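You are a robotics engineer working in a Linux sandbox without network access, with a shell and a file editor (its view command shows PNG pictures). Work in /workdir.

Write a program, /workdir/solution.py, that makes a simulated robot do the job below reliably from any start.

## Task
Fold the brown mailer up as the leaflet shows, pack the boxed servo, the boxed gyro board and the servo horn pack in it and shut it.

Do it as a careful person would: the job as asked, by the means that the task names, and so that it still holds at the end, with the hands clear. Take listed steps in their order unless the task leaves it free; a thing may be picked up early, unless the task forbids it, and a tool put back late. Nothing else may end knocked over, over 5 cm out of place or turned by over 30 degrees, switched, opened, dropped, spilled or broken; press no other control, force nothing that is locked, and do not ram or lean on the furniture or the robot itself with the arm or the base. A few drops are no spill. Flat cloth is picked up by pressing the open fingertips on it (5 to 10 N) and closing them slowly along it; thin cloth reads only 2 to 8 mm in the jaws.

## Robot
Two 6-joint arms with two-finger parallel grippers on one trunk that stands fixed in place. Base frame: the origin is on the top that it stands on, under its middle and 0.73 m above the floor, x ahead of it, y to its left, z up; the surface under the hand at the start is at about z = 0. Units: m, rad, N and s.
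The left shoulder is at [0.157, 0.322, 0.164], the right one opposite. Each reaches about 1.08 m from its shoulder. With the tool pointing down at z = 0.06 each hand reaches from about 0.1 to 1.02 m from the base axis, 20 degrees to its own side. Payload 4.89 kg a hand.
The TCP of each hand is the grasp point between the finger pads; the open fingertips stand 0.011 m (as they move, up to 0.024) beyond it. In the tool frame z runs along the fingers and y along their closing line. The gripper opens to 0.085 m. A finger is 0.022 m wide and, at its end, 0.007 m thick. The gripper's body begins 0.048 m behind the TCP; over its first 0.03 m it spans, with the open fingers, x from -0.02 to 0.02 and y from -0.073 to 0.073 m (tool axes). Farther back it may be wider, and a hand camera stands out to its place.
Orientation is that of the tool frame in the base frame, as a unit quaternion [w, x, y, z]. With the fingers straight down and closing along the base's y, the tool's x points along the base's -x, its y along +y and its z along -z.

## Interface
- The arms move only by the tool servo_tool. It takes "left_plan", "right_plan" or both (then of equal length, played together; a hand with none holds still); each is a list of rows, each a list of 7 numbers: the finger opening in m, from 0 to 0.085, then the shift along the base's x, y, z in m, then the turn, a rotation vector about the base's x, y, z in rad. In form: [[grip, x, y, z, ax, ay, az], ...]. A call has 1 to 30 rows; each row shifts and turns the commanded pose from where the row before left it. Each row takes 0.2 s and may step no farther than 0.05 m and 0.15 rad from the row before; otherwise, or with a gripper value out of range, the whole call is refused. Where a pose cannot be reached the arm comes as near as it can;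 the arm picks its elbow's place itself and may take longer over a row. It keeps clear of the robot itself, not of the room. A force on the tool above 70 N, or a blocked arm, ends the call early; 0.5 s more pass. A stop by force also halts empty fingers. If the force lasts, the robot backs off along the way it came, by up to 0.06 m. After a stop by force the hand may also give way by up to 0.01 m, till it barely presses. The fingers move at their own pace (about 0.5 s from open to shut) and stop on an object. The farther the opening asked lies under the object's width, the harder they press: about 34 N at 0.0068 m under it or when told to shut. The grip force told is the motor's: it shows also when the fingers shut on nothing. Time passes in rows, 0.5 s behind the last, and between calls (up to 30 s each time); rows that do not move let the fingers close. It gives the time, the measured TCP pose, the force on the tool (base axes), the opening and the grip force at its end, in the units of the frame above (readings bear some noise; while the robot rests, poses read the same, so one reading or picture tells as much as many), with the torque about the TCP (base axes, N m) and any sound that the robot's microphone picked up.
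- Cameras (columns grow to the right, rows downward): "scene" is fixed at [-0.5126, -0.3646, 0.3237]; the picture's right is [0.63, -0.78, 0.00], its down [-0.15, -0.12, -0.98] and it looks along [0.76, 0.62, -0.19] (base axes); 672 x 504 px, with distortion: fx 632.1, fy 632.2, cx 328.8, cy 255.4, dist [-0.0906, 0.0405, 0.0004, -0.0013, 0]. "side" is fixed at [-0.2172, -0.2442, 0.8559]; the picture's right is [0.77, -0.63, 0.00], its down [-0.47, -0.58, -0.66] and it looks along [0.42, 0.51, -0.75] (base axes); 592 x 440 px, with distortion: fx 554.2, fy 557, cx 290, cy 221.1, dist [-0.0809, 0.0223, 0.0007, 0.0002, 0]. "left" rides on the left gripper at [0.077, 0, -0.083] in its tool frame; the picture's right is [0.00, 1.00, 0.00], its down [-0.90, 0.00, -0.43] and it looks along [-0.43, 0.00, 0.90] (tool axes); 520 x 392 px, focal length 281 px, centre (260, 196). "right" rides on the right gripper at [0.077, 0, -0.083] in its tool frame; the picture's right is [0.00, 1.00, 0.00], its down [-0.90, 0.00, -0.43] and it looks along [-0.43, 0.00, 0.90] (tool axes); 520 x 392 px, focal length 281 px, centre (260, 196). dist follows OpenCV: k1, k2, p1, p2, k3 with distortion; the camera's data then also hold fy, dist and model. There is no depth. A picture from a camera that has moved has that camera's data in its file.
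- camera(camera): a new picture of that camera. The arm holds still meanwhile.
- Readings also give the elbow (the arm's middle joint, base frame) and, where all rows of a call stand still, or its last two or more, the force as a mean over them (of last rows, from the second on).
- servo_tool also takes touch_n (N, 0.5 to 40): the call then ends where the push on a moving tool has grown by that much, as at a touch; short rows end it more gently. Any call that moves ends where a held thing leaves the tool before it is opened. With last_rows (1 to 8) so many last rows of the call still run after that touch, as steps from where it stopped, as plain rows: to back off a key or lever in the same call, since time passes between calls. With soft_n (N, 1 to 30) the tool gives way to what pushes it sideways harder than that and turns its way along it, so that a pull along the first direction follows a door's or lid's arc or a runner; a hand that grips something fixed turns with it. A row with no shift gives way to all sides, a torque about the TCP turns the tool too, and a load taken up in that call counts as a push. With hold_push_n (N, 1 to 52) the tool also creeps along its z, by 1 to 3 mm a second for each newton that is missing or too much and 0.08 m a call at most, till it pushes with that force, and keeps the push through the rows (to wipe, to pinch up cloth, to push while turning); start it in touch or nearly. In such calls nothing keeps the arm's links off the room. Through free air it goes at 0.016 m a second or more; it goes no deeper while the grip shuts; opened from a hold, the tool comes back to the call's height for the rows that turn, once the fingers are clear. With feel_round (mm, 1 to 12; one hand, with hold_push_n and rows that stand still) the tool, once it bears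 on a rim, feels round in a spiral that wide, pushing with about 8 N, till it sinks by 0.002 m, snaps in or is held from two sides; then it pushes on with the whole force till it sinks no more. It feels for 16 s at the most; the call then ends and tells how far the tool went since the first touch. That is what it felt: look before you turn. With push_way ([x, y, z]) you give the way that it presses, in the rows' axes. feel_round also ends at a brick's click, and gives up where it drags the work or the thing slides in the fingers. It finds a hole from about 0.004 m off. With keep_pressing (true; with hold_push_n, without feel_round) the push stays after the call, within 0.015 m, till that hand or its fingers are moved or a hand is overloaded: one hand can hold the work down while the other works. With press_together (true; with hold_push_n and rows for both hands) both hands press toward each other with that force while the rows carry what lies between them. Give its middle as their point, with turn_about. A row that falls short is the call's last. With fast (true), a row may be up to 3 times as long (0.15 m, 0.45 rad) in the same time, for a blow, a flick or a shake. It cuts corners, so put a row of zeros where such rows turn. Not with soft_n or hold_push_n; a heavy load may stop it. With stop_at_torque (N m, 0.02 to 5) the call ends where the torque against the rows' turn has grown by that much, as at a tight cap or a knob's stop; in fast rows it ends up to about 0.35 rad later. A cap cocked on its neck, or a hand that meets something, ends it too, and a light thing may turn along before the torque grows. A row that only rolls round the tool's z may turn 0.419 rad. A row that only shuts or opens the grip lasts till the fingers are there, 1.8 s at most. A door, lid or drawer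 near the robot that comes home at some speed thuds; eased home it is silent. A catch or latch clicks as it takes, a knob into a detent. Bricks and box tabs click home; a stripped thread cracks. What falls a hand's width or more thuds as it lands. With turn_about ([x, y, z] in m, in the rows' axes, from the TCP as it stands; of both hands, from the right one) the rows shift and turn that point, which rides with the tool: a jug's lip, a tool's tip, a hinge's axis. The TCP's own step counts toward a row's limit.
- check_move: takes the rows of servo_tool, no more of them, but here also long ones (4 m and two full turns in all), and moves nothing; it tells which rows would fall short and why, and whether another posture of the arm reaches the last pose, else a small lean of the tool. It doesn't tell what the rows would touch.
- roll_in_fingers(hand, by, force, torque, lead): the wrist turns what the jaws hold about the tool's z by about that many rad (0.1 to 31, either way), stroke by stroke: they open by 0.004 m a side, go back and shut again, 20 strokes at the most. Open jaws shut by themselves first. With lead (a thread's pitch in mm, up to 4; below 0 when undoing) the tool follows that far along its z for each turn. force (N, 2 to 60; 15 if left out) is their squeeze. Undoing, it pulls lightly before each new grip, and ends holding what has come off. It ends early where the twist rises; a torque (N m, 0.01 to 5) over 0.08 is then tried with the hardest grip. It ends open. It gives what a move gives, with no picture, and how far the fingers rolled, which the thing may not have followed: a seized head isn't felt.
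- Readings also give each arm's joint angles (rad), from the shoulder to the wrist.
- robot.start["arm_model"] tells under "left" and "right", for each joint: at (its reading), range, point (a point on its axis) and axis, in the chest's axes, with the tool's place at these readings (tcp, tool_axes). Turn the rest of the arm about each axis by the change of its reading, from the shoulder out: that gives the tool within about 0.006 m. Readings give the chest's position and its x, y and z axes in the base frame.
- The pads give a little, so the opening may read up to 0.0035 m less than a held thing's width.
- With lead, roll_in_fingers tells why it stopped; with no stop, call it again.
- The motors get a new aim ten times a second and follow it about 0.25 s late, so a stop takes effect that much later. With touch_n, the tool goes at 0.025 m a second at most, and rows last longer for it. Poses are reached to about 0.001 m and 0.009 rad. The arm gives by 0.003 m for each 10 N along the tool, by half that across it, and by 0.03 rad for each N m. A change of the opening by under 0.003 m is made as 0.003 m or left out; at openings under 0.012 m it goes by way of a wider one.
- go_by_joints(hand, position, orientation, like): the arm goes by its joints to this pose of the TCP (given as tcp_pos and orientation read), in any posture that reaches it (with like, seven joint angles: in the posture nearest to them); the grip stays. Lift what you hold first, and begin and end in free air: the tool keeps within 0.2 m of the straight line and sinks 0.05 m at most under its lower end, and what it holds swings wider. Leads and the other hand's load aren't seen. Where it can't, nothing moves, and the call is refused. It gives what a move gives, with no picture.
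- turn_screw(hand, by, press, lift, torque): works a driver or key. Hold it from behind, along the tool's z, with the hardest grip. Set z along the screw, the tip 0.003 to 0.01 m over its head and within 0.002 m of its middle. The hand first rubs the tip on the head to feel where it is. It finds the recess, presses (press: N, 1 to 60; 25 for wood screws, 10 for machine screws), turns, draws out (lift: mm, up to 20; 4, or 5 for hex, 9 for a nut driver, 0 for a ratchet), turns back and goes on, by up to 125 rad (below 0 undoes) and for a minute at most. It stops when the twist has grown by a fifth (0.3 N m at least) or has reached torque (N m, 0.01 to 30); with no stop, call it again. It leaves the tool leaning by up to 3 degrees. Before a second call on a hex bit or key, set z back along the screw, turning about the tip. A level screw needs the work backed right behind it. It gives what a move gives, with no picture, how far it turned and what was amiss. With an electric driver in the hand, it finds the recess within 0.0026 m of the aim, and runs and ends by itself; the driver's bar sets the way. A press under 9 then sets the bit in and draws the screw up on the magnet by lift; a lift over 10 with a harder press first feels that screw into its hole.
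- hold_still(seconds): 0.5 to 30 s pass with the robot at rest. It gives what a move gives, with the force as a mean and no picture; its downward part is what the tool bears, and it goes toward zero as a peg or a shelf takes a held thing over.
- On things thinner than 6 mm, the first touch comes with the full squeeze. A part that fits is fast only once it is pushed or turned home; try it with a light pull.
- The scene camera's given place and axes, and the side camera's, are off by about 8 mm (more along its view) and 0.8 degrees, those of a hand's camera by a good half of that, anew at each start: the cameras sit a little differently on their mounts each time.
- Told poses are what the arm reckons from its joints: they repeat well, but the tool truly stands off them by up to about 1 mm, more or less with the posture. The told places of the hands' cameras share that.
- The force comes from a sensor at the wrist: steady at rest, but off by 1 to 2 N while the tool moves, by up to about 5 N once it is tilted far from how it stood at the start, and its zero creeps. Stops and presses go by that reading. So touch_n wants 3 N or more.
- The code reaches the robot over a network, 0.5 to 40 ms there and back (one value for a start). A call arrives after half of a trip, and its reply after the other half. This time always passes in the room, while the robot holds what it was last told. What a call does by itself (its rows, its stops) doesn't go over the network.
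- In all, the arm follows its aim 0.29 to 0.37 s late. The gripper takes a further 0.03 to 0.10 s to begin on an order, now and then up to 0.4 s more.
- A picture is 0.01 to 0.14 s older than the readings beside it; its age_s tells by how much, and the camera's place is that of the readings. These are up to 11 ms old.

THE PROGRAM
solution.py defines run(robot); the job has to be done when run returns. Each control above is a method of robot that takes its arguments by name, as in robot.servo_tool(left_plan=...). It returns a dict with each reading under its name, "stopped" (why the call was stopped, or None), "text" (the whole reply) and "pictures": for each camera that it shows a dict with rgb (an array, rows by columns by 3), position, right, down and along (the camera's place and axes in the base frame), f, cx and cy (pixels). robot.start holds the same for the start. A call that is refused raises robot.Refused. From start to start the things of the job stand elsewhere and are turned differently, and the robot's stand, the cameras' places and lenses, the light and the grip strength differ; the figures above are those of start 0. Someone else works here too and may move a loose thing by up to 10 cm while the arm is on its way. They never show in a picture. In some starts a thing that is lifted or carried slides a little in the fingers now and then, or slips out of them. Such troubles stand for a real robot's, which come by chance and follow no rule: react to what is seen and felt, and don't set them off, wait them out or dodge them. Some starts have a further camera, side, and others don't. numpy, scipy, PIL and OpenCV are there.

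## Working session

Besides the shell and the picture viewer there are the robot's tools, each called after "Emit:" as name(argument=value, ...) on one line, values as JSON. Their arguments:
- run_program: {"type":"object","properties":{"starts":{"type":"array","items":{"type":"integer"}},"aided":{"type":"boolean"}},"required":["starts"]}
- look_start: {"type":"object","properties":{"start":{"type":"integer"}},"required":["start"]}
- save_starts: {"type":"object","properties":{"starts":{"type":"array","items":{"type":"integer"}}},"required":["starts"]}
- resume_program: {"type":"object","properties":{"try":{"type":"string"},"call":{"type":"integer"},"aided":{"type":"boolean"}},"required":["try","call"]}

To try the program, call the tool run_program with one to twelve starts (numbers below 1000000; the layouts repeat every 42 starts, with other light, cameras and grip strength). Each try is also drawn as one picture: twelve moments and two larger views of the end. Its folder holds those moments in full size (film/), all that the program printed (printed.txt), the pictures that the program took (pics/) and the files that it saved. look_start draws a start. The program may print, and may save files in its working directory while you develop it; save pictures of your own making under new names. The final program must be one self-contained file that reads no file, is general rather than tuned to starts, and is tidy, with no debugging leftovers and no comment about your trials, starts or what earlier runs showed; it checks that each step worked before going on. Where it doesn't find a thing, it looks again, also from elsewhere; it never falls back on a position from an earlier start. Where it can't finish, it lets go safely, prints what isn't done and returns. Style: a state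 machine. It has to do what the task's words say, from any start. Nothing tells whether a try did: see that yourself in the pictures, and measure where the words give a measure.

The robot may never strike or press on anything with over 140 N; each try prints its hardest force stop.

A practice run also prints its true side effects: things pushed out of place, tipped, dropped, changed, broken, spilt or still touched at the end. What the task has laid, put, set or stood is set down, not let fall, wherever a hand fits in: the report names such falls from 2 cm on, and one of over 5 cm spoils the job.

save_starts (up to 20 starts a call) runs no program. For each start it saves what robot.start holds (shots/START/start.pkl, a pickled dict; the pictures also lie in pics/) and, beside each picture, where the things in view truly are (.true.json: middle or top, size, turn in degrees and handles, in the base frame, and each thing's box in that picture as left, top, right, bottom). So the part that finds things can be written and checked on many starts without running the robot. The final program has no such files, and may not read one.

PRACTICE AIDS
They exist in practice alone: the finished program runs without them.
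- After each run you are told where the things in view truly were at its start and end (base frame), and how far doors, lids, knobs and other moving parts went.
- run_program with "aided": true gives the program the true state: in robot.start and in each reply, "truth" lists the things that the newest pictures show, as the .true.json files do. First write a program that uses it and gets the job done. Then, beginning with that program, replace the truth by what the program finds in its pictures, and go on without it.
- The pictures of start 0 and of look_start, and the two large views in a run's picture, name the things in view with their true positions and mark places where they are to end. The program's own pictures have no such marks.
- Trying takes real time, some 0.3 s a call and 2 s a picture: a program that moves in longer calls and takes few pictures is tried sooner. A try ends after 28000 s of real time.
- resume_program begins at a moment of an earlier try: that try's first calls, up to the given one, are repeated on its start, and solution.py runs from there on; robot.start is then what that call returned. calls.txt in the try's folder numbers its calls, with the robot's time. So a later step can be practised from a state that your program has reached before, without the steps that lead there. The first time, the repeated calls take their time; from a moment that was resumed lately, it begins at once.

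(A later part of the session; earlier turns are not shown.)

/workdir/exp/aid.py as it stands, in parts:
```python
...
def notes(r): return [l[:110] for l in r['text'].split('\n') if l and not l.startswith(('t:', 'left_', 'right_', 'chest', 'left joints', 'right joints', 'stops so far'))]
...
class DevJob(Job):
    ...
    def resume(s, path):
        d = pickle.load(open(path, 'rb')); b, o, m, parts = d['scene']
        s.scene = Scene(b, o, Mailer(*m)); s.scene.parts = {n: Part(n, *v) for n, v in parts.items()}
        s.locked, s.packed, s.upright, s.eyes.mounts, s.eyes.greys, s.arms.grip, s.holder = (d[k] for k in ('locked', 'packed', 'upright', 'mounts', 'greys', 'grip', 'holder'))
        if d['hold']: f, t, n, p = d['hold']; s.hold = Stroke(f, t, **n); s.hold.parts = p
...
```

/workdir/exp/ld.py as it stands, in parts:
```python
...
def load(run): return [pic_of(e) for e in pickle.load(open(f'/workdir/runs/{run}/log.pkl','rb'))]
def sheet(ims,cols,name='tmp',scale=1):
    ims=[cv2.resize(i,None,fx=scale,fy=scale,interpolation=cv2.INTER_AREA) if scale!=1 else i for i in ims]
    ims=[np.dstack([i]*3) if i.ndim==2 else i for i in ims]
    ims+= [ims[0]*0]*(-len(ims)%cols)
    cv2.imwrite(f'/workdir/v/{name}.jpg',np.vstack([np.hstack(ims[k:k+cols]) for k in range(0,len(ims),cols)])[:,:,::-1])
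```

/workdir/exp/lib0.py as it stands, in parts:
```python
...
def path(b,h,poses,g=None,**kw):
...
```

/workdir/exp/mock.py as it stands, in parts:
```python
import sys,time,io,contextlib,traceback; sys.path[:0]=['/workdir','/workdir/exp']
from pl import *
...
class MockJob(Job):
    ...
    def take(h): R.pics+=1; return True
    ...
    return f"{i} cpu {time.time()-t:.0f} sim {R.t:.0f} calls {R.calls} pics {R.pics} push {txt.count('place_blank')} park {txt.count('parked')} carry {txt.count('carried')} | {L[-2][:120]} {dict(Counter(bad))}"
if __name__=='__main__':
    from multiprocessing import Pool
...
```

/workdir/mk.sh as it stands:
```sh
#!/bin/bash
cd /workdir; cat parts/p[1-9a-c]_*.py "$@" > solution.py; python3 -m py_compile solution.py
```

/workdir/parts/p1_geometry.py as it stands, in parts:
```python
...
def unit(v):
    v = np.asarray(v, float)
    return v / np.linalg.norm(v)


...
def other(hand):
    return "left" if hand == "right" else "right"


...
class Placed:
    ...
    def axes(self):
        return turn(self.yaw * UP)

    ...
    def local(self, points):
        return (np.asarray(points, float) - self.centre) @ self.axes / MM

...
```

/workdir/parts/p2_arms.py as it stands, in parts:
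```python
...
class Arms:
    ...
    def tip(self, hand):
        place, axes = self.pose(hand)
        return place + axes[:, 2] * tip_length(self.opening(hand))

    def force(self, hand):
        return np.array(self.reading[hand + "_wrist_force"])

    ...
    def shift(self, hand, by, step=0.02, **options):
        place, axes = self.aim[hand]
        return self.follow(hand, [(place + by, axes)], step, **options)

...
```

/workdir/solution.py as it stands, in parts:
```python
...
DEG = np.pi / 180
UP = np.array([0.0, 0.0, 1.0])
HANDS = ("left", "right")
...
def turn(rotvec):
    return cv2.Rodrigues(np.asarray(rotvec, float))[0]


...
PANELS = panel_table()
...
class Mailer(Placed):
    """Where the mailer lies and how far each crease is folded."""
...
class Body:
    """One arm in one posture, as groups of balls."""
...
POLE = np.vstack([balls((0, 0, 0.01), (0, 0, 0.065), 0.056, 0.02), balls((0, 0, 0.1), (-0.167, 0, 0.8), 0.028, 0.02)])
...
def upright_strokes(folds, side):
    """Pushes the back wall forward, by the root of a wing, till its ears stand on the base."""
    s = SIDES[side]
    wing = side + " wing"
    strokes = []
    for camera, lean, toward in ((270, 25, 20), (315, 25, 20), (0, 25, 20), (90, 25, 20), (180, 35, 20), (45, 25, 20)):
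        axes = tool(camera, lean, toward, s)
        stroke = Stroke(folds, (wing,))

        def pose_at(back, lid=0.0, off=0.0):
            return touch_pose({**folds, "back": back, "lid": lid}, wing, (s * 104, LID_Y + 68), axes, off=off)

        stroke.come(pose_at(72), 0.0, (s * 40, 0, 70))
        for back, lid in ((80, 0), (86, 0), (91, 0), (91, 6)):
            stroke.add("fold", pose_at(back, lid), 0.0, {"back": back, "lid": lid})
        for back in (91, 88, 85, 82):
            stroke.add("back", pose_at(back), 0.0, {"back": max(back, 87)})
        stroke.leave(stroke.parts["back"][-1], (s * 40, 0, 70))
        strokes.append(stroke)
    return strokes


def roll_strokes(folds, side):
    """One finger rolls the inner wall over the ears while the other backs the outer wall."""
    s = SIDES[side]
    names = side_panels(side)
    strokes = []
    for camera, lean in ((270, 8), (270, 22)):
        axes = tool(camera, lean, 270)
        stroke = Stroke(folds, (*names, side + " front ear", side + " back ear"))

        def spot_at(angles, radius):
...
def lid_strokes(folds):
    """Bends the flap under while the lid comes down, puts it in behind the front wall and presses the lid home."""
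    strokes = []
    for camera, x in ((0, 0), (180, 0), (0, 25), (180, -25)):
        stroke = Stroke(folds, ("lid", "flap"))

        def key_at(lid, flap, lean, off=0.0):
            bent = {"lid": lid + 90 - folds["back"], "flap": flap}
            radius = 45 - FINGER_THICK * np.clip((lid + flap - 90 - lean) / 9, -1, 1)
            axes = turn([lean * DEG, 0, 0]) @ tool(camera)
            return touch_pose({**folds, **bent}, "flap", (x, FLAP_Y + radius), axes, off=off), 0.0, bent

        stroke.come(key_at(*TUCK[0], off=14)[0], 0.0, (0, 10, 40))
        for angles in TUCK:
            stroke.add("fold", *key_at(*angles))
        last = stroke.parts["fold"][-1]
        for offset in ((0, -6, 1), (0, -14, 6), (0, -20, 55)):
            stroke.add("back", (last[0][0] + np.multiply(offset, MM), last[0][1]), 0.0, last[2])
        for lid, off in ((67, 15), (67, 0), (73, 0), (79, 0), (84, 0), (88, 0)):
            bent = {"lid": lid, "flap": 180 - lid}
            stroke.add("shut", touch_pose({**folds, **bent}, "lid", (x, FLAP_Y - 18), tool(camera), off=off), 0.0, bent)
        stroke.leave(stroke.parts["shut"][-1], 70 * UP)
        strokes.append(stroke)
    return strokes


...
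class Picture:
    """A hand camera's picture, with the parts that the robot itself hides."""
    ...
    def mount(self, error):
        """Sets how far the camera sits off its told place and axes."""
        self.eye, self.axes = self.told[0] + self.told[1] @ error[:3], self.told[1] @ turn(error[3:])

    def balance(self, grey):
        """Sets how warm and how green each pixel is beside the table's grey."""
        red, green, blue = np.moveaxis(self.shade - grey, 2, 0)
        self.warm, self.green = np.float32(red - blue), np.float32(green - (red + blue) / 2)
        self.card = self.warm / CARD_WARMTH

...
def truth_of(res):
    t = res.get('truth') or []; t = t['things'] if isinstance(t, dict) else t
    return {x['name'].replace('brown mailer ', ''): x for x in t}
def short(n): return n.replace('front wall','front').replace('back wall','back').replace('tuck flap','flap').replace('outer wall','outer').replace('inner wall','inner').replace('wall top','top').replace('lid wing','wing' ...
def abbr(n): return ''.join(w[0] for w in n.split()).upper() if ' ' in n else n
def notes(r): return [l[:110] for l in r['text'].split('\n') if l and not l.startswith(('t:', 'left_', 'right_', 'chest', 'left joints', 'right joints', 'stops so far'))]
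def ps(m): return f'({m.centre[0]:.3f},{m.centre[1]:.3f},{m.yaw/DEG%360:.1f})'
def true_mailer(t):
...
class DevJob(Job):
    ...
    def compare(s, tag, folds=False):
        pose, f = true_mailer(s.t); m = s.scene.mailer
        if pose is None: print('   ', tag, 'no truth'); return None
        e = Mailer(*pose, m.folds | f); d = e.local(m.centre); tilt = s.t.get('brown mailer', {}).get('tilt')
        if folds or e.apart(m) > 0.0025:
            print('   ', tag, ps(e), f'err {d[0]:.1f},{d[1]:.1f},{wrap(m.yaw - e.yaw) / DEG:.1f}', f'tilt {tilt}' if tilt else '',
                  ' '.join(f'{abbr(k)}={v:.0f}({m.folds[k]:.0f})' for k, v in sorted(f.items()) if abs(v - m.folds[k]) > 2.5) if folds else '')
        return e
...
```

```bash
cd /workdir; head -c 4500 runs/047_start23/printed.txt; echo ------; head -c 3500 runs/047_start0/printed.txt; cat /tmp/mock_all.txt
```

```text
== #0 t=0 cpu=0 search
    survey (0.271,-0.088,123.0) err -0.2,1.7,0.3  
    table [-0.05 -0.53  0.47  0.8 ] obstacles 270 [-0.17 -0.9   0.    0.28 -0.1   0.28] {' pack': (2, 1), 'servo': (1, 0)}
== #28 t=43 cpu=18 seek boxed gyro board
== #33 t=72 cpu=51 raise_front
    fit l1 hold 5 room 14 #38
    glance (0.271,-0.088,123.0) err 3.1,-2.1,0.2  
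    #47 t=147.7 ['stopped in row 5 (left hand): the held thing left the tool; the commanded pose is now the measured one']
    look (0.271,-0.087,123.0) err -0.4,2.8,0.1  LFE=-6(0) RFE=-6(0)
== #58 t=174 cpu=53 lift_back
    parked servo (0.400,-0.440,49.4) #70
    parked board (0.320,0.560,89.8) #83
    glance (0.271,-0.087,123.0) err 1.2,2.9,0.3  
    carried to (0.280,0.000,195.0) #91
    glance (0.281,0.001,195.0) err -2.5,-5.3,-0.7  
    CHEAT
    fit r0 hold 2 room 10 #97
    look (0.282,0.005,193.0) err 0.8,0.8,0.4  LFE=-6(0) RFE=-6(0)
== #119 t=366 cpu=76 raise_back
    fit r0 hold 2 room 14 #124
    glance (0.282,0.005,193.0) err -1.0,2.9,0.4  
    look (0.283,0.008,192.0) err -3.6,1.4,0.1  back=83(86) LBE=-5(0) LFE=-6(0) lid=3(0) RBE=-5(0) RFE=-6(0)
== #142 t=437 cpu=78 fold_ear left back
    glance (0.283,0.008,192.0) err -3.6,1.4,0.1  
    carried to (0.240,0.040,195.0) #149
    fit l3 hold 2 room 11 #155
    glance (0.236,0.037,195.0) err 0.8,3.9,0.8  
    CHEAT
    look (0.236,0.038,195.0) err -3.5,2.5,0.2  back=77(83) LBE=92(97) LFE=-6(0) RBE=-5(0) RFE=-6(0)
    CHEAT
== #173 t=525 cpu=83 fold_ear left front
    fit l1 hold 2 room 14 #179
    look (0.236,0.037,195.0) err -1.3,0.5,-0.3  LFE=95(98) RBE=-5(0) RFE=-6(0)
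== #197 t=595 cpu=86 fold_ear right back
    parked  pack (0.200,0.600,240.9) #208
    carried to (0.320,0.120,210.0) #216
    glance (0.319,0.119,210.0) err -0.5,-3.7,0.1  
    fit r3 hold 0 room 6 #220
    look (0.318,0.121,210.0) err 0.2,3.4,0.6  back=72(75) front=90(84) RBE=90(98) RFE=-5(0)
== #235 t=717 cpu=104 fold_ear right front
    glance (0.318,0.121,210.0) err 0.2,3.4,0.6  
    fit l3 hold 0 room 14 #243
    look (0.321,0.118,211.0) err -1.5,-2.3,-1.1  front=84(90) RFE=92(96)
    CHEAT
== #262 t=800 cpu=108 lift_side left
    carried to (0.240,0.120,210.0) #269
    glance (0.241,0.121,210.0) err -0.9,1.6,-0.7  
    fit l0 hold 0 room 1 #275
    look (0.241,0.119,209.0) err -1.6,2.1,0.2  front=90(84)
== #293 t=896 cpu=114 right_back left
    fit l0 hold 0 room 10 #293
    glance (0.241,0.119,209.0) err 2.8,-1.6,-0.1  
    look (0.241,0.119,209.0) err 1.6,1.6,0.2  back=60(94) lid=26(0)
== #307 t=927 cpu=116 raise_back
    glance (0.233,0.113,210.0) err -8.3,0.4,-0.8  
    CHEAT
    fit r0 hold 0 room 0 #316
    glance (0.179,0.065,217.0) err -72.0,-5.8,-7.0  
    CHEAT
    #323 t=975.1 ['stopped in row 6 (right hand): the held thing left the tool; the commanded pose is now the measured one']
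    look (0.148,0.044,220.0) err -38.4,6.1,1.3  back=76(89) front=84(90) LO=11(40) LW=10(0) lid=52(0)
    CHEAT
== #335 t=1011 cpu=118 lift_side left
    glance (0.157,0.017,211.0) err -6.2,-27.8,9.0 tilt 6 
    CHEAT
  the mailer is not held
    look (0.198,-0.071,207.0) err -3.3,-97.2,2.0 tilt 81 back=89(76) flap=-9(0) LBE=89(92) LO=14(11) lid=55(0)
    CHEAT
== #343 t=1031 cpu=122 lift_side left
    glance (0.199,-0.080,199.0) err -2.0,-8.8,8.0 tilt 93 
    CHEAT
    #347 t=1037.8 ['stopped in row 5 (left hand): the force on the tool passed its limit at 95 N (the readings are from after the ']
  the left hand was stopped
    look (0.214,-0.107,202.0) err 8.8,-20.2,-4.8 tilt 89 flap=-11(0) LO=22(14) lid=45(0) RW=-6(0)
    CHEAT
== #350 t=1042 cpu=123 lift_side left
    glance (0.212,-0.103,202.0) err -0.4,4.5,0.0 tilt 93 
    CHEAT
    #353 t=1049.4 ['stopped in row 5 (left hand): the force on the tool passed its limit at 103 N (the readings are from after the']
  the left hand was stopped
    look (0.218,-0.112,203.0) err -0.0,-5.5,-2.8 tilt 93 lid=44(0) RW=-6(0)
    CHEAT
== #357 t=1061 cpu=126 lift_side left
    glance (0.206,-0.111,205.0) err -10.5,6.0,-2.0 tilt 93 
    CHEAT
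    #362 t=1075.2 ['stopped in row 5 (left hand): the force on the tool passed its limit at 116 N (the readings are from after the']
  the left hand was stopped
    look (0.199,-0.113,206.0) err -4.9,27.9,1.7 tilt 93 LO=14(24) lid=44(0) RW=-6(0)
    CHEAT
== #367 t=1087 cpu=129 Not done: lift_side left did not work.
calls 368 t 1090.1 cpu 129
------
== #0 t=0 cpu=0 search
    survey (0.103,0.221,274.0) err -0.8,-0.1,0.2  
    table [-0.05 -0.92  0.67  0.53] obstacles 6408 [ 0.4  -0.36  0.    0.75  0.47  0.27] {' pack': (1, -2), 'board': (2, 0), 'servo': (1, -1)}
== #29 t=48 cpu=19 place_blank
    #35 t=90.0 ['heard: thud', 'stopped in row 5 (left hand): the held thing left the tool; the commanded pose is now the measured one']
  the servo horn pack has slipped out
    look (0.103,0.221,274.0) err -1.1,0.8,0.2  
== #38 t=103 cpu=47 place_blank
    parked board (0.520,-0.600,64.2) #48
  the servo horn pack has been moved
    look (0.103,0.221,274.0) err -0.4,1.5,0.1  
== #55 t=148 cpu=51 place_blank
    parked  pack (0.360,-0.640,321.0) #68
    push right [-147.   98.] -> [-27. 125.]
    predicted (0.098,0.136,256.9) station (0.240,-0.160,180.0)
    look (0.093,0.134,257.0) err -0.3,1.1,0.0  
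== #79 t=226 cpu=54 place_blank
    push left [-146.  185.] -> [-26. 195.]
    #85 t=246.4 ['stopped in row 8 (left hand): the force on the tool passed its limit at 70 N (the readings are from after the ']
  the left hand was stopped
    look (0.087,0.123,252.0) err -0.7,0.4,-0.1  
== #89 t=262 cpu=56 place_blank
    push left [-140.   88.] -> [-38. 151.]
    predicted (0.084,0.069,227.8) station (0.240,-0.160,180.0)
    look (0.081,0.082,240.0) err -0.6,0.1,0.4  
== #99 t=295 cpu=58 place_blank
    push left [ -75. -115.] -> [-112.   -2.]
    glance (0.081,0.082,240.0) err -2.3,-1.0,0.3  
    predicted (0.149,0.044,219.2) station (0.240,-0.160,180.0)
    look (0.144,0.039,219.0) err 0.1,-1.8,0.4  
== #107 t=315 cpu=60 place_blank
    push left [ -30. -115.] -> [ 27. -10.]
    predicted (0.184,-0.066,230.0) station (0.240,-0.160,180.0)
    look (0.192,-0.059,230.0) err -0.8,0.1,-0.4  
== #115 t=335 cpu=61 place_blank
    push left [-151.   88.] -> [-34. 116.]
    glance (0.192,-0.059,230.0) err -2.0,-2.0,-0.7  
    predicted (0.128,-0.115,212.4) station (0.240,-0.160,180.0)
    look (0.122,-0.118,215.0) err -1.1,-1.7,-0.3  
== #125 t=365 cpu=63 place_blank
    push left [ -75. -126.] -> [-144.  -26.]
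    glance (0.122,-0.118,215.0) err -2.1,-0.7,-0.5  
    #132 t=383.7 ['stopped in row 6 (left hand): the force on the tool passed its limit at 70 N (the readings are from after the ']
  the left hand was stopped
    look (0.128,-0.124,213.0) err -0.0,-1.7,-0.2  
== #137 t=399 cpu=65 place_blank
    push left [ -30. -115.] -> [-98. -18.]
    predicted (0.191,-0.172,190.3) station (0.240,-0.160,180.0)
    look (0.190,-0.175,192.0) err -0.2,0.3,0.0  
== #147 t=426 cpu=68 raise_front
    fit l0 hold 2 room 14 #154
    look (0.190,-0.176,193.0) err -0.5,1.1,0.1  
== #174 t=514 cpu=70 lift_back
    carried to (0.200,-0.160,225.0) #182
    fit r2 hold 2 room 14 #188
    look (0.198,-0.158,224.0) err -0.6,-2.9,-0.3  
== #209 t=632 cpu=76 raise_back
    fit r2 hold 2 room 14 #215
    look (0.197,-0.159,224.0) err -1.1,-4.7,-1.2  back=66(86) front=76(82) lid=27(0)
    CHEAT
== #233 t=706 cpu=79 raise_back
    glance (0.197,-0.159,224.0) err -2.0,1.5,0.2  
    fit r2 hold 2 room 14 #238
    look (0.198,-0.161,226.0) err -1.8,-2.9,-0.6  back=70(89) front=72(76) lid=27(0)
== #255 t=769 cpu=81 raise_back
    glance (0.198,-0.161,226.0) err -2.8,1.8,0.3  
    fit r2 hold 2 room 14 #260
    glance (0.199,-0.161,226.0) err 2.6,-0.7,-0.1  
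    look (0.199,-0.163,227.0) err -1.3,-2.0,-0.2  back=71(91) lid=28(0)
== #277 t=832 cpu=84 place_blank
  the blank cannot be pushed to a place with room for the arms
    look (00 cpu 64 sim 1148 calls 382 pics 75 push 5 park 2 carry 6 | The mailer is packed and shut. {}
1 cpu 60 sim 451 calls 133 pics 27 push 2 park 2 carry 2 | AssertionError: ('IK row', 'right', array([ 0.9 , -0.57,  1.21,  1.1 ,  1.58, -1.06])) {}
2 cpu 121 sim 574 calls 171 pics 36 push 6 park 3 carry 3 | AssertionError: ('IK row', 'left', array([ 0.38, -0.66,  1.48,  1.54,  1.61, -0.06])) {}
3 cpu 119 sim 112 calls 55 pics 37 push 31 park 1 carry 0 | Not done: place_blank did not work. {'the boxed gyro board cannot be moved': 30}
4 cpu 2720 sim 94 calls 45 pics 36 push 31 park 0 carry 0 | Not done: place_blank did not work. {'the blank cannot be pushed to a place with room for the arms': 30}
5 cpu 92 sim 1140 calls 378 pics 72 push 2 park 2 carry 8 | The mailer is packed and shut. {}
6 cpu 52 sim 1190 calls 392 pics 74 push 4 park 3 carry 6 | The mailer is packed and shut. {}
7 cpu 50 sim 1094 calls 365 pics 70 push 3 park 2 carry 6 | The mailer is packed and shut. {}
8 cpu 55 sim 1110 calls 364 pics 72 push 4 park 2 carry 6 | The mailer is packed and shut. {}
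9 cpu 85 sim 1320 calls 438 pics 85 push 9 park 3 carry 8 | The mailer is packed and shut. {}
10 cpu 38 sim 1097 calls 359 pics 71 push 4 park 2 carry 3 | The mailer is packed and shut. {}
11 cpu 103 sim 1233 calls 409 pics 75 push 2 park 3 carry 8 | The mailer is packed and shut. {'there is no free way for the right hand': 1}
12 cpu 39 sim 1116 calls 358 pics 68 push 3 park 3 carry 3 | The mailer is packed and shut. {}
13 cpu 71 sim 1233 calls 413 pics 78 push 5 park 3 carry 7 | The mailer is packed and shut. {}
14 cpu 63 sim 1126 calls 373 pics 71 push 4 park 3 carry 4 | The mailer is packed and shut. {}
```

View /workdir/runs/047_start23/film.png

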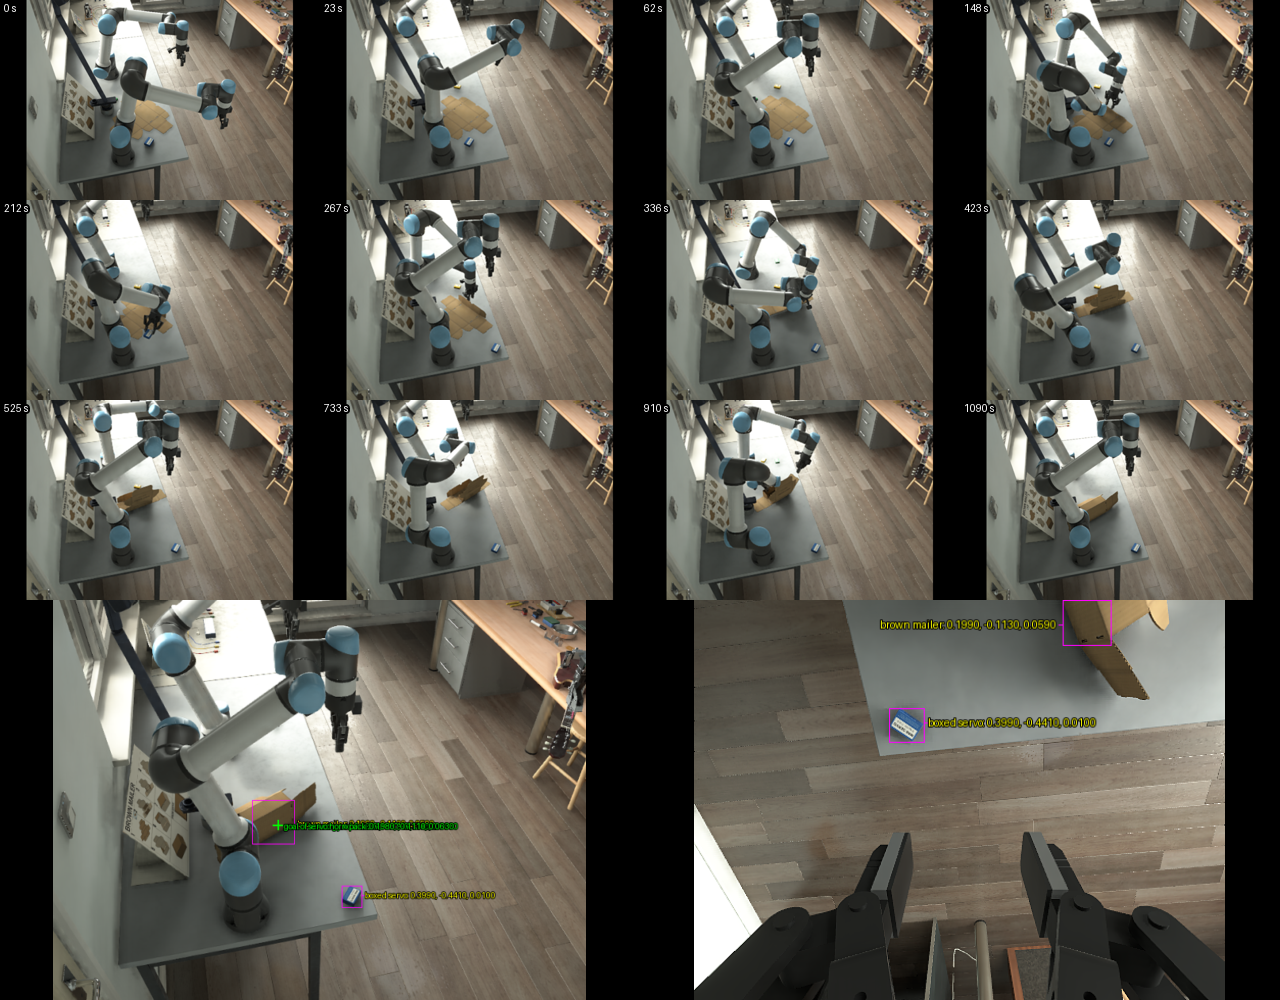

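```bash
cd /workdir && pkill -f exp/mock.py; cat > exp/lg.py <<'E'
import pickle,sys,time,glob
sys.path[:0]=['/workdir','/workdir/exp']
from solution import *
np.set_printoptions(suppress=True, legacy='1.25', precision=4)
def short(n): return n.replace('front wall','front').replace('back wall','back').replace('tuck flap','flap').replace('outer wall','outer').replace('inner wall','inner').replace('wall top','top').replace('lid wing','wing')
def abbr(n): return ''.join(w[0] for w in n.split()).upper() if ' ' in n else n
def ps(m): return f'({m.centre[0]:.3f},{m.centre[1]:.3f},{m.yaw/DEG%360:.1f})'
def true_mailer(t):
    f = {short(k): v['now'] for k, v in t.items() if 'now' in v and short(k) in PANELS}; pose = None
    for k in ('front wall', 'back wall'):
        if k in t:
            a = np.array(t[k]['axis']); yaw = np.arctan2(a[1], a[0]) + (np.pi if k == 'front wall' else 0)
            pose = (np.array(t[k]['pivot']) + turn(yaw * UP)[:, 1] * (0.0565 if k == 'front wall' else -0.0565), yaw)
    if 'brown mailer' in t: pose = (t['brown mailer']['centre'], t['brown mailer']['yaw'] * DEG)
    return pose, f
def entries(run):
    run=glob.glob(f'/workdir/runs/{run}*')[0]
    return [e for f in sorted(glob.glob(run+'/log_*.pkl')) for e in pickle.load(open(f,'rb'))]
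def pic_of(e):
    shapes=np.vstack([Body(h,e['joints'][h],e['opening'][h]).whole for h in HANDS]+[POLE])
    p=Picture(e['hand'],e['data']|{'rgb':cv2.imdecode(e['png'],1)},shapes); p.entry=e; p.mount(e['mounts'][e['hand']])
    if e['greys']: p.balance(e['greys'][e['hand']])
    return p
def sheet(ims,cols,name='tmp',scale=1):
    ims=[cv2.resize(i,None,fx=scale,fy=scale,interpolation=cv2.INTER_AREA) if scale!=1 else i for i in ims]
    ims=[np.dstack([i]*3) if i.ndim==2 else i for i in ims]
    ims+= [ims[0]*0]*(-len(ims)%cols)
    cv2.imwrite(f'/workdir/v/{name}.jpg',np.vstack([np.hstack(ims[k:k+cols]) for k in range(0,len(ims),cols)])[:,:,::-1])
def label(im,t): im=im.copy(); cv2.putText(im,str(t),(4,16),0,0.55,(255,255,0),2); return im
if __name__=='__main__':
    run,a,b=sys.argv[1],int(sys.argv[2]),int(sys.argv[3]); E=[e for e in entries(run) if a<=e['n']<=b]
    if 'pics' in sys.argv:
        E=[e for e in E if 'all' in sys.argv or e['tag']!='extra']; sheet([label(cv2.imdecode(e['png'],1),f"{e['n']} {e['hand'][0]} {e['tag']}") for e in E],3 if len(E)<10 else 4,'tmp',1 if len(E)<10 else 0.8)
    else:
        for e in E:
            if e['tag']!='extra':
                pose,f=true_mailer(e['truth']); print(e['n'],e['state'],e['tag'],pose and ps(Mailer(*pose)),' '.join(f'{abbr(k)}={v:.0f}' for k,v in sorted(f.items()) if abs(v)>7 or k=='lid'))
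E
python3 exp/lg.py 047_start23 110 310; cut -c1-400 runs/047_start0/calls.txt | sed -n '80,86p;128,133p'
```

```text
113 ('lift_back',) look (0.282,0.005,193.0) back=48 front=84 lid=1
121 ('raise_back',) glance (0.282,0.005,193.0) back=48 front=84 lid=1
126 ('raise_back',) glance (0.282,0.005,193.0) back=48 front=84 lid=1
137 ('raise_back',) look (0.283,0.008,192.0) back=83 front=83 lid=3
144 ('fold_ear', 'left', 'back') glance (0.283,0.008,192.0) back=83 front=83 lid=3
153 ('fold_ear', 'left', 'back') glance (0.236,0.039,195.0) back=79 front=84 lid=3
157 ('fold_ear', 'left', 'back') glance (0.236,0.037,195.0) back=77 front=90
167 ('fold_ear', 'left', 'back') look (0.236,0.038,195.0) back=77 front=84 LBE=92 lid=2
177 ('fold_ear', 'left', 'front') glance (0.236,0.038,195.0) back=77 front=84 LBE=92 lid=2
181 ('fold_ear', 'left', 'front') glance (0.236,0.037,195.0) back=76 front=90 LBE=92
191 ('fold_ear', 'left', 'front') look (0.236,0.037,195.0) back=75 front=84 LBE=92 LFE=95 lid=2
199 ('fold_ear', 'right', 'back') park (0.236,0.037,195.0) back=75 front=84 LBE=92 LFE=95 lid=2
211 ('fold_ear', 'right', 'back') glance (0.236,0.037,195.0) back=75 front=84 LBE=92 LFE=95 lid=2
218 ('fold_ear', 'right', 'back') glance (0.319,0.119,210.0) back=74 front=84 LBE=92 LFE=95 lid=2
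223 ('fold_ear', 'right', 'back') glance (0.318,0.121,210.0) back=74 front=90 LBE=92 LFE=95
231 ('fold_ear', 'right', 'back') look (0.318,0.121,210.0) back=72 front=90 LBE=92 LFE=95 lid=2 RBE=90
241 ('fold_ear', 'right', 'front') glance (0.318,0.121,210.0) back=72 front=84 LBE=92 LFE=95 lid=2 RBE=90
246 ('fold_ear', 'right', 'front') glance (0.320,0.118,211.0) back=74 front=90 LBE=92 LFE=95 RBE=90
257 ('fold_ear', 'right', 'front') look (0.321,0.118,211.0) back=75 front=84 LBE=92 LFE=95 lid=2 RBE=90 RFE=92
264 ('lift_side', 'left') glance (0.321,0.118,211.0) back=75 front=84 LBE=92 LFE=95 lid=2 RBE=90 RFE=92
273 ('lift_side', 'left') glance (0.241,0.121,210.0) back=74 front=84 LFE=95 lid=2 RBE=90 RFE=92
277 ('lift_side', 'left') glance (0.241,0.119,209.0) back=73 front=90 LFE=95 RBE=89 RFE=92
288 ('lift_side', 'left') look (0.241,0.119,209.0) back=74 front=90 LBE=92 LFE=95 lid=2 RBE=89 RFE=92
295 ('right_back', 'left') glance (0.241,0.119,209.0) back=74 front=90 LFE=95 RBE=89 RFE=92
302 ('right_back', 'left') look (0.241,0.119,209.0) back=59 front=90 LBE=92 LFE=95 lid=26 RBE=89 RFE=92
80 234.7 s servo_tool
81 240.6 s servo_tool
82 240.6 s camera
83 242.4 s servo_tool
84 244.4 s servo_tool
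85 246.4 s servo_tool
86 249.5 s servo_tool
128 378.3 s servo_tool
129 378.3 s camera
130 380.2 s servo_tool
131 382.2 s servo_tool
132 383.7 s servo_tool
133 386.4 s servo_tool
```

```bash
cd /workdir && python3 exp/lg.py 047_start0 29 135 pics
```

```text
(no output)
```

View /workdir/v/tmp.jpg

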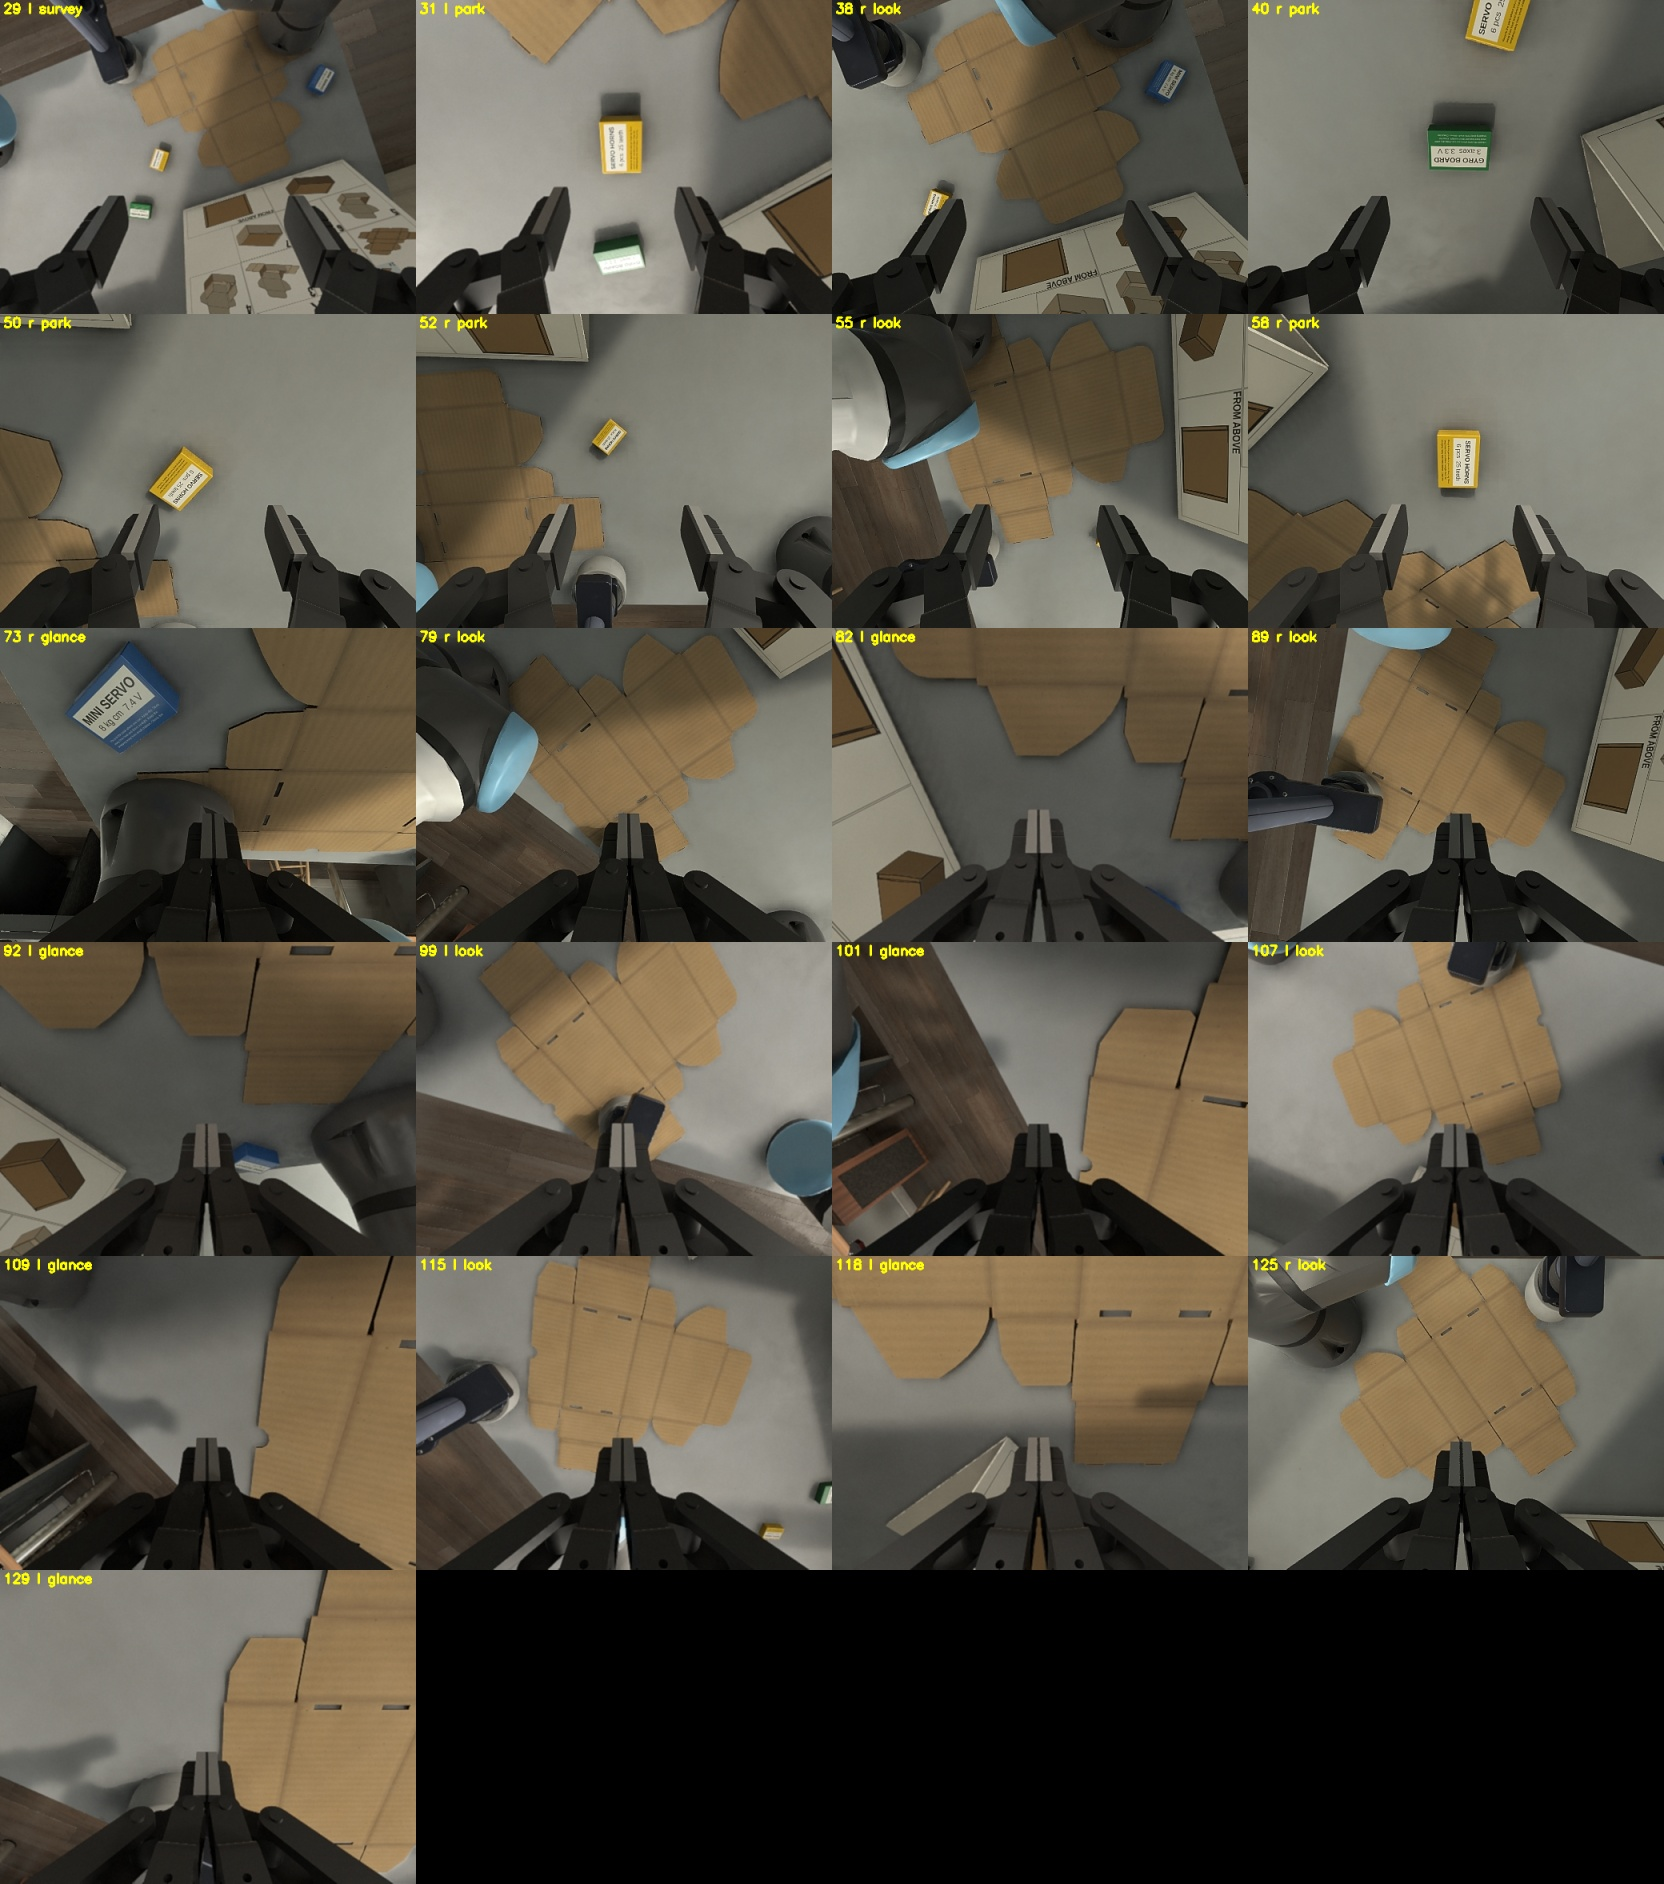

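```bash
cd /workdir && ls runs/047_start0/state_* | tr '\n' ' ' | sed 's/runs.047_start0.//g'; cat > exp/x1.py <<'E'
def rep(job, h, tag=''):
    a = job.arms; m = job.scene.mailer
    print(' ', tag, h[0], 'tip', np.round(m.local(a.tip(h)), 1), 'F', np.round(a.force(h) @ m.axes, 1), 'Fo', np.round(a.force(other(h)) @ m.axes, 1), 'w', a.reading[h + '_opening'], notes(a.reading) or '')
def see(job, hands=HANDS):
    job.t = {}
    for h in hands: job.eyes.take(h)
    pose, f = true_mailer(job.t); print('   SEE', pose and ps(Mailer(*pose)), ' '.join(f'{abbr(k)}={v:.0f}' for k, v in sorted(f.items()) if abs(v) > 1.5))
    return pose, f
E
cat > exp/x2.py <<'E'
def run(robot):
    job = DevJob(robot); job.resume('/workdir/runs/047_start0/state_0079.pkl'); a = job.arms; h = 'left'; a.grip[h] = 0.0
    m = job.scene.mailer; rep(job, h, 'start'); print(np.round(m.axes.T @ a.pose(h)[1], 2))
    way = m.axes @ unit([120, 10, 0])
    for k in range(3):
        a.shift(h, 0.04 * way, 0.01, hold_push_n=4, push_way=[0, 0, -1]); rep(job, h, k)
        if a.reading['stopped']: print(a.reading['text'][-600:])
    see(job)
E
./mk.sh exp/aid.py exp/x1.py exp/x2.py
```

```text
state_0000.pkl state_0029.pkl state_0038.pkl state_0055.pkl state_0079.pkl state_0089.pkl state_0099.pkl state_0107.pkl state_0115.pkl state_0125.pkl state_0137.pkl state_0147.pkl state_0174.pkl state_0209.pkl state_0233.pkl state_0255.pkl state_0277.pkl state_0279.pkl state_0281.pkl state_0283.pkl state_0285.pkl state_0287.pkl state_0289.pkl state_0291.pkl state_0293.pkl state_0295.pkl state_0297.pkl state_0299.pkl state_0301.pkl state_0303.pkl state_0305.pkl state_0307.pkl state_0309.pkl state_0311.pkl state_0313.pkl state_0315.pkl state_0317.pkl 
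```

Emit:
resume_program(try="047_start0", call=84, aided=true)

```text
start 0: the program ran to its end; ended at 249 s after 5 calls; force stops 1, the hardest at 70 N; side effects: none; picture: runs/048_start0/film.png
truly, at the start (base frame, m): brown mailer middle [0.103, 0.221, 0.002], turned -86.0 degrees; boxed servo middle [0.214, 0.443, 0.01], turned -48.0 degrees; brown mailer inside top [0.107, 0.222, 0.003], turned -86.0 degrees; boxed gyro board middle [0.368, -0.091, 0.009], turned -116.0 degrees; servo horn pack middle [0.261, 0.004, 0.009], turned 141.0 degrees; mailer leaflet middle [0.506, 0.22, 0.133], turned -92.0 degrees; brown mailer right lid wing middle [0.285, 0.129, 0.002], turned to 0.0 degrees (shut 90.0, open 0.0); brown mailer tuck flap middle [0.36, 0.24, 0.002], turned to -0.0 degrees (shut 90.0, open 0.0); brown mailer lid middle [0.277, 0.234, 0.002], turned to -0.0 degrees (shut 90.0, open 0.0); brown mailer right back ear middle [0.198, 0.113, 0.002], turned to 0.0 degrees (shut 90.0, open 0.0); door lever middle [0.772, 0.762, 0.291], turned to -0.0 degrees (shut 0.0, open 40.0); brown mailer back wall middle [0.191, 0.228, 0.002], turned to -0.0 degrees (shut 90.0, open 0.0); light switch rocker middle [0.733, 0.35, 0.463], turned to 7.0 degrees (shut -7.0, open 7.0); brown mailer left lid wing middle [0.27, 0.339, 0.002], turned to 0.0 degrees (shut 90.0, open 0.0); brown mailer right wall top middle [0.115, 0.062, 0.002], turned to 0.0 degrees (shut 90.0, open 0.0); brown mailer right inner wall middle [0.117, 0.028, 0.002], turned to 0.0 degrees (shut 90.0, open 0.0)
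truly, at the end (base frame, m): brown mailer middle [0.069, 0.097, 0.002], turned -119.0 degrees; boxed servo middle [0.214, 0.443, 0.01], turned -48.0 degrees; brown mailer inside top [0.072, 0.095, 0.003], turned -119.0 degrees; boxed gyro board middle [0.519, -0.599, 0.009], turned -117.0 degrees; servo horn pack middle [0.361, -0.64, 0.009], turned 141.0 degrees; brown mailer left lid wing middle [0.273, 0.103, 0.002], turned to 0.0 degrees (shut 90.0, open 0.0); brown mailer left back ear middle [0.2, 0.155, 0.002], turned to 0.0 degrees (shut 90.0, open 0.0); brown mailer lid middle [0.221, 0.012, 0.002], turned to -0.0 degrees (shut 90.0, open 0.0); brown mailer tuck flap middle [0.293, -0.029, 0.002], turned to 0.0 degrees (shut 90.0, open 0.0); brown mailer back wall middle [0.146, 0.054, 0.002], turned to 0.0 degrees (shut 90.0, open 0.0); brown mailer left wall top middle [0.147, 0.236, 0.002], turned to -0.0 degrees (shut 90.0, open 0.0); brown mailer left outer wall middle [0.13, 0.206, 0.002], turned to 0.0 degrees (shut 90.0, open 0.0); brown mailer left inner wall middle [0.163, 0.266, 0.002], turned to -0.0 degrees (shut 90.0, open 0.0); mailer leaflet middle [0.506, 0.22, 0.133], turned -92.0 degrees; brown mailer right lid wing middle [0.17, -0.08, 0.002], turned to 0.0 degrees (shut 90.0, open 0.0); brown mailer left front ear middle [0.049, 0.239, 0.002], turned to 0.0 degrees (shut 90.0, open 0.0)
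truly, parts that move: brown mailer right lid wing turns from 90 (shut) to 0 (open) degrees: 0 at the start, 0 to 0 on the way, 0 at the end; brown mailer tuck flap turns from 90 (shut) to 0 (open) degrees: -0 at the start, -0 to -0 on the way, 0 at the end; brown mailer lid turns from 90 (shut) to 0 (open) degrees: -0 at the start, -0 to -0 on the way, -0 at the end; brown mailer right back ear turns from 90 (shut) to 0 (open) degrees: 0 at the start, 0 to 0 on the way, 0 at the end; door lever turns from 0 (shut) to 40 (open) degrees: -0 at the start, -0 to -0 on the way, -0 at the end; brown mailer back wall turns from 90 (shut) to 0 (open) degrees: -0 at the start, -0 to -0 on the way, 0 at the end; light switch rocker turns from -7 (shut) to 7 (open) degrees: 7 at the start, 7 to 7 on the way, 7 at the end; brown mailer left lid wing turns from 90 (shut) to 0 (open) degrees: 0 at the start, 0 to 0 on the way, 0 at the end
  start l tip [-154.8  183.    -0.1] F [0.1 0.3 0.7] Fo [-0.2  0.7  0. ] w 0.0 ['stopped in row 7 (left hand): the force on the tool changed by as much as was asked; the commanded pose now li']
[[ 1.  0.  0.]
 [ 0. -1. -0.]
 [ 0.  0. -1.]]
  0 l tip [-115.9  186.    -0.1] F [-2.  -0.2  3.1] Fo [-0.   0.9 -0.2] w 0.0 
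  1 l tip [-76.  189.5  -0.4] F [-1.1 -1.8  4.7] Fo [ 0.1  0.6 -0.1] w 0.0 
    #3 t=248.8 ['stopped in row 4 (left hand): the force on the tool passed its limit at 70 N (the readings are from after the ']
  2 l tip [-52.1 191.5   0.1] F [-0.1 -0.6  0.1] Fo [ 0.5  0.5 -0.4] w 0.0 ['stopped in row 4 (left hand): the force on the tool passed its limit at 70 N (the readings are from after the ']
999, 0.001]
right_wrist_force: [0.4, -0.6, -0.4]
right_ft_torque: [0.09, 0.07, -0.01]
right_opening: 0.0
right_finger_force: 24.9
right_joint angles: [-0.099, -0.304, 0.0, 1.253, 0.956, 1.569, 0.0]
right_elbow: [-0.0659, -0.4001, 0.5701]
left joints allow a turn about the tool's z of: [4.887, -1.222]
chest position: [0.0, 0.0002, 0.1641]
chest axes: [[1.0, 0.0, 0.0], [0.0, 1.0, 0.0], [0.0, 0.0, 1.0]]
stops so far: 1, the hardest at 70 N
stopped in row 4 (left hand): the force on the tool passed its limit at 70 N (the readings are from after the stop); the commanded pose is now the measured one
   SEE (0.069,0.097,241.0)
```

```bash
cd /workdir && cat > exp/x2.py <<'E'
def run(robot):
    job = DevJob(robot); job.resume('/workdir/runs/047_start0/state_0079.pkl'); a = job.arms; h = 'left'; a.grip[h] = 0.0
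    m = job.scene.mailer; rep(job, h, 'start')
    way = m.axes @ unit([120, 10, 0]); a.shift(h, 0.001 * UP); rep(job, h)
    for k in range(3):
        a.shift(h, 0.04 * way, 0.01); rep(job, h, k)
    see(job)
E
./mk.sh exp/aid.py exp/x1.py exp/x2.py
```

```text
(no output)
```

Emit:
resume_program(try="047_start0", call=84, aided=true)

```text
start 0: the program ran to its end; ended at 250 s after 6 calls; force stops 0; side effects: pk mailer left dust is still touched; picture: runs/049_start0/film.png
truly, at the start (base frame, m): brown mailer middle [0.103, 0.221, 0.002], turned -86.0 degrees; boxed servo middle [0.214, 0.443, 0.01], turned -48.0 degrees; brown mailer inside top [0.107, 0.222, 0.003], turned -86.0 degrees; boxed gyro board middle [0.368, -0.091, 0.009], turned -116.0 degrees; servo horn pack middle [0.261, 0.004, 0.009], turned 141.0 degrees; mailer leaflet middle [0.506, 0.22, 0.133], turned -92.0 degrees; brown mailer right lid wing middle [0.285, 0.129, 0.002], turned to 0.0 degrees (shut 90.0, open 0.0); brown mailer tuck flap middle [0.36, 0.24, 0.002], turned to -0.0 degrees (shut 90.0, open 0.0); brown mailer lid middle [0.277, 0.234, 0.002], turned to -0.0 degrees (shut 90.0, open 0.0); brown mailer right back ear middle [0.198, 0.113, 0.002], turned to 0.0 degrees (shut 90.0, open 0.0); door lever middle [0.772, 0.762, 0.291], turned to -0.0 degrees (shut 0.0, open 40.0); brown mailer back wall middle [0.191, 0.228, 0.002], turned to -0.0 degrees (shut 90.0, open 0.0); light switch rocker middle [0.733, 0.35, 0.463], turned to 7.0 degrees (shut -7.0, open 7.0); brown mailer left lid wing middle [0.27, 0.339, 0.002], turned to 0.0 degrees (shut 90.0, open 0.0); brown mailer right wall top middle [0.115, 0.062, 0.002], turned to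 0.0 degrees (shut 90.0, open 0.0); brown mailer right inner wall middle [0.117, 0.028, 0.002], turned to 0.0 degrees (shut 90.0, open 0.0)
truly, at the end (base frame, m): brown mailer middle [0.071, 0.089, 0.002], turned -119.0 degrees; boxed servo middle [0.214, 0.443, 0.01], turned -48.0 degrees; brown mailer inside top [0.074, 0.087, 0.003], turned -119.0 degrees; boxed gyro board middle [0.519, -0.599, 0.009], turned -117.0 degrees; servo horn pack middle [0.361, -0.64, 0.009], turned 141.0 degrees; brown mailer left lid wing middle [0.275, 0.096, 0.002], turned to -0.1 degrees (shut 90.0, open 0.0); brown mailer left back ear middle [0.202, 0.148, 0.002], turned to 0.0 degrees (shut 90.0, open 0.0); brown mailer lid middle [0.223, 0.004, 0.002], turned to 0.0 degrees (shut 90.0, open 0.0); brown mailer tuck flap middle [0.296, -0.036, 0.002], turned to 0.0 degrees (shut 90.0, open 0.0); brown mailer back wall middle [0.148, 0.046, 0.002], turned to 0.0 degrees (shut 90.0, open 0.0); brown mailer left outer wall middle [0.131, 0.198, 0.002], turned to 0.0 degrees (shut 90.0, open 0.0); brown mailer left wall top middle [0.148, 0.229, 0.002], turned to -0.0 degrees (shut 90.0, open 0.0); brown mailer left inner wall middle [0.165, 0.259, 0.002], turned to -0.0 degrees (shut 90.0, open 0.0); mailer leaflet middle [0.506, 0.22, 0.133], turned -92.0 degrees; brown mailer right lid wing middle [0.173, -0.088, 0.002], turned to 0.1 degrees (shut 90.0, open 0.0); brown mailer left front ear middle [0.051, 0.232, 0.002], turned to 0.0 degrees (shut 90.0, open 0.0)
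truly, parts that move: brown mailer right lid wing turns from 90 (shut) to 0 (open) degrees: 0 at the start, 0 to 0.1 on the way, 0.1 at the end; brown mailer tuck flap turns from 90 (shut) to 0 (open) degrees: -0 at the start, -0 to -0 on the way, 0 at the end; brown mailer lid turns from 90 (shut) to 0 (open) degrees: -0 at the start, -0 to -0 on the way, 0 at the end; brown mailer right back ear turns from 90 (shut) to 0 (open) degrees: 0 at the start, 0 to 0 on the way, 0 at the end; door lever turns from 0 (shut) to 40 (open) degrees: -0 at the start, -0 to -0 on the way, -0 at the end; brown mailer back wall turns from 90 (shut) to 0 (open) degrees: -0 at the start, -0 to -0 on the way, 0 at the end; light switch rocker turns from -7 (shut) to 7 (open) degrees: 7 at the start, 7 to 7 on the way, 7 at the end; brown mailer left lid wing turns from 90 (shut) to 0 (open) degrees: 0 at the start, -0.1 to 0 on the way, -0.1 at the end
  start l tip [-154.8  183.    -0.1] F [0.1 0.3 0.7] Fo [-0.2  0.7  0. ] w 0.0 ['stopped in row 7 (left hand): the force on the tool changed by as much as was asked; the commanded pose now li']
   l tip [-154.9  182.8    0.9] F [ 0.1 -0.1 -0.4] Fo [-0.1  0.8  0. ] w 0.0 
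  0 l tip [-115.2  186.2    1. ] F [-0.7  0.3  0.8] Fo [ 0.2  0.7 -0.2] w 0.0 
  1 l tip [-75.5 189.5   1.1] F [-0.1  0.1  0.3] Fo [-0.1  0.7 -0.1] w 0.0 
  2 l tip [-35.4 192.5   2.6] F [-2.5 -0.1  5.8] Fo [-0.2  0.7  0. ] w 0.0 
   SEE (0.071,0.089,241.0)
```

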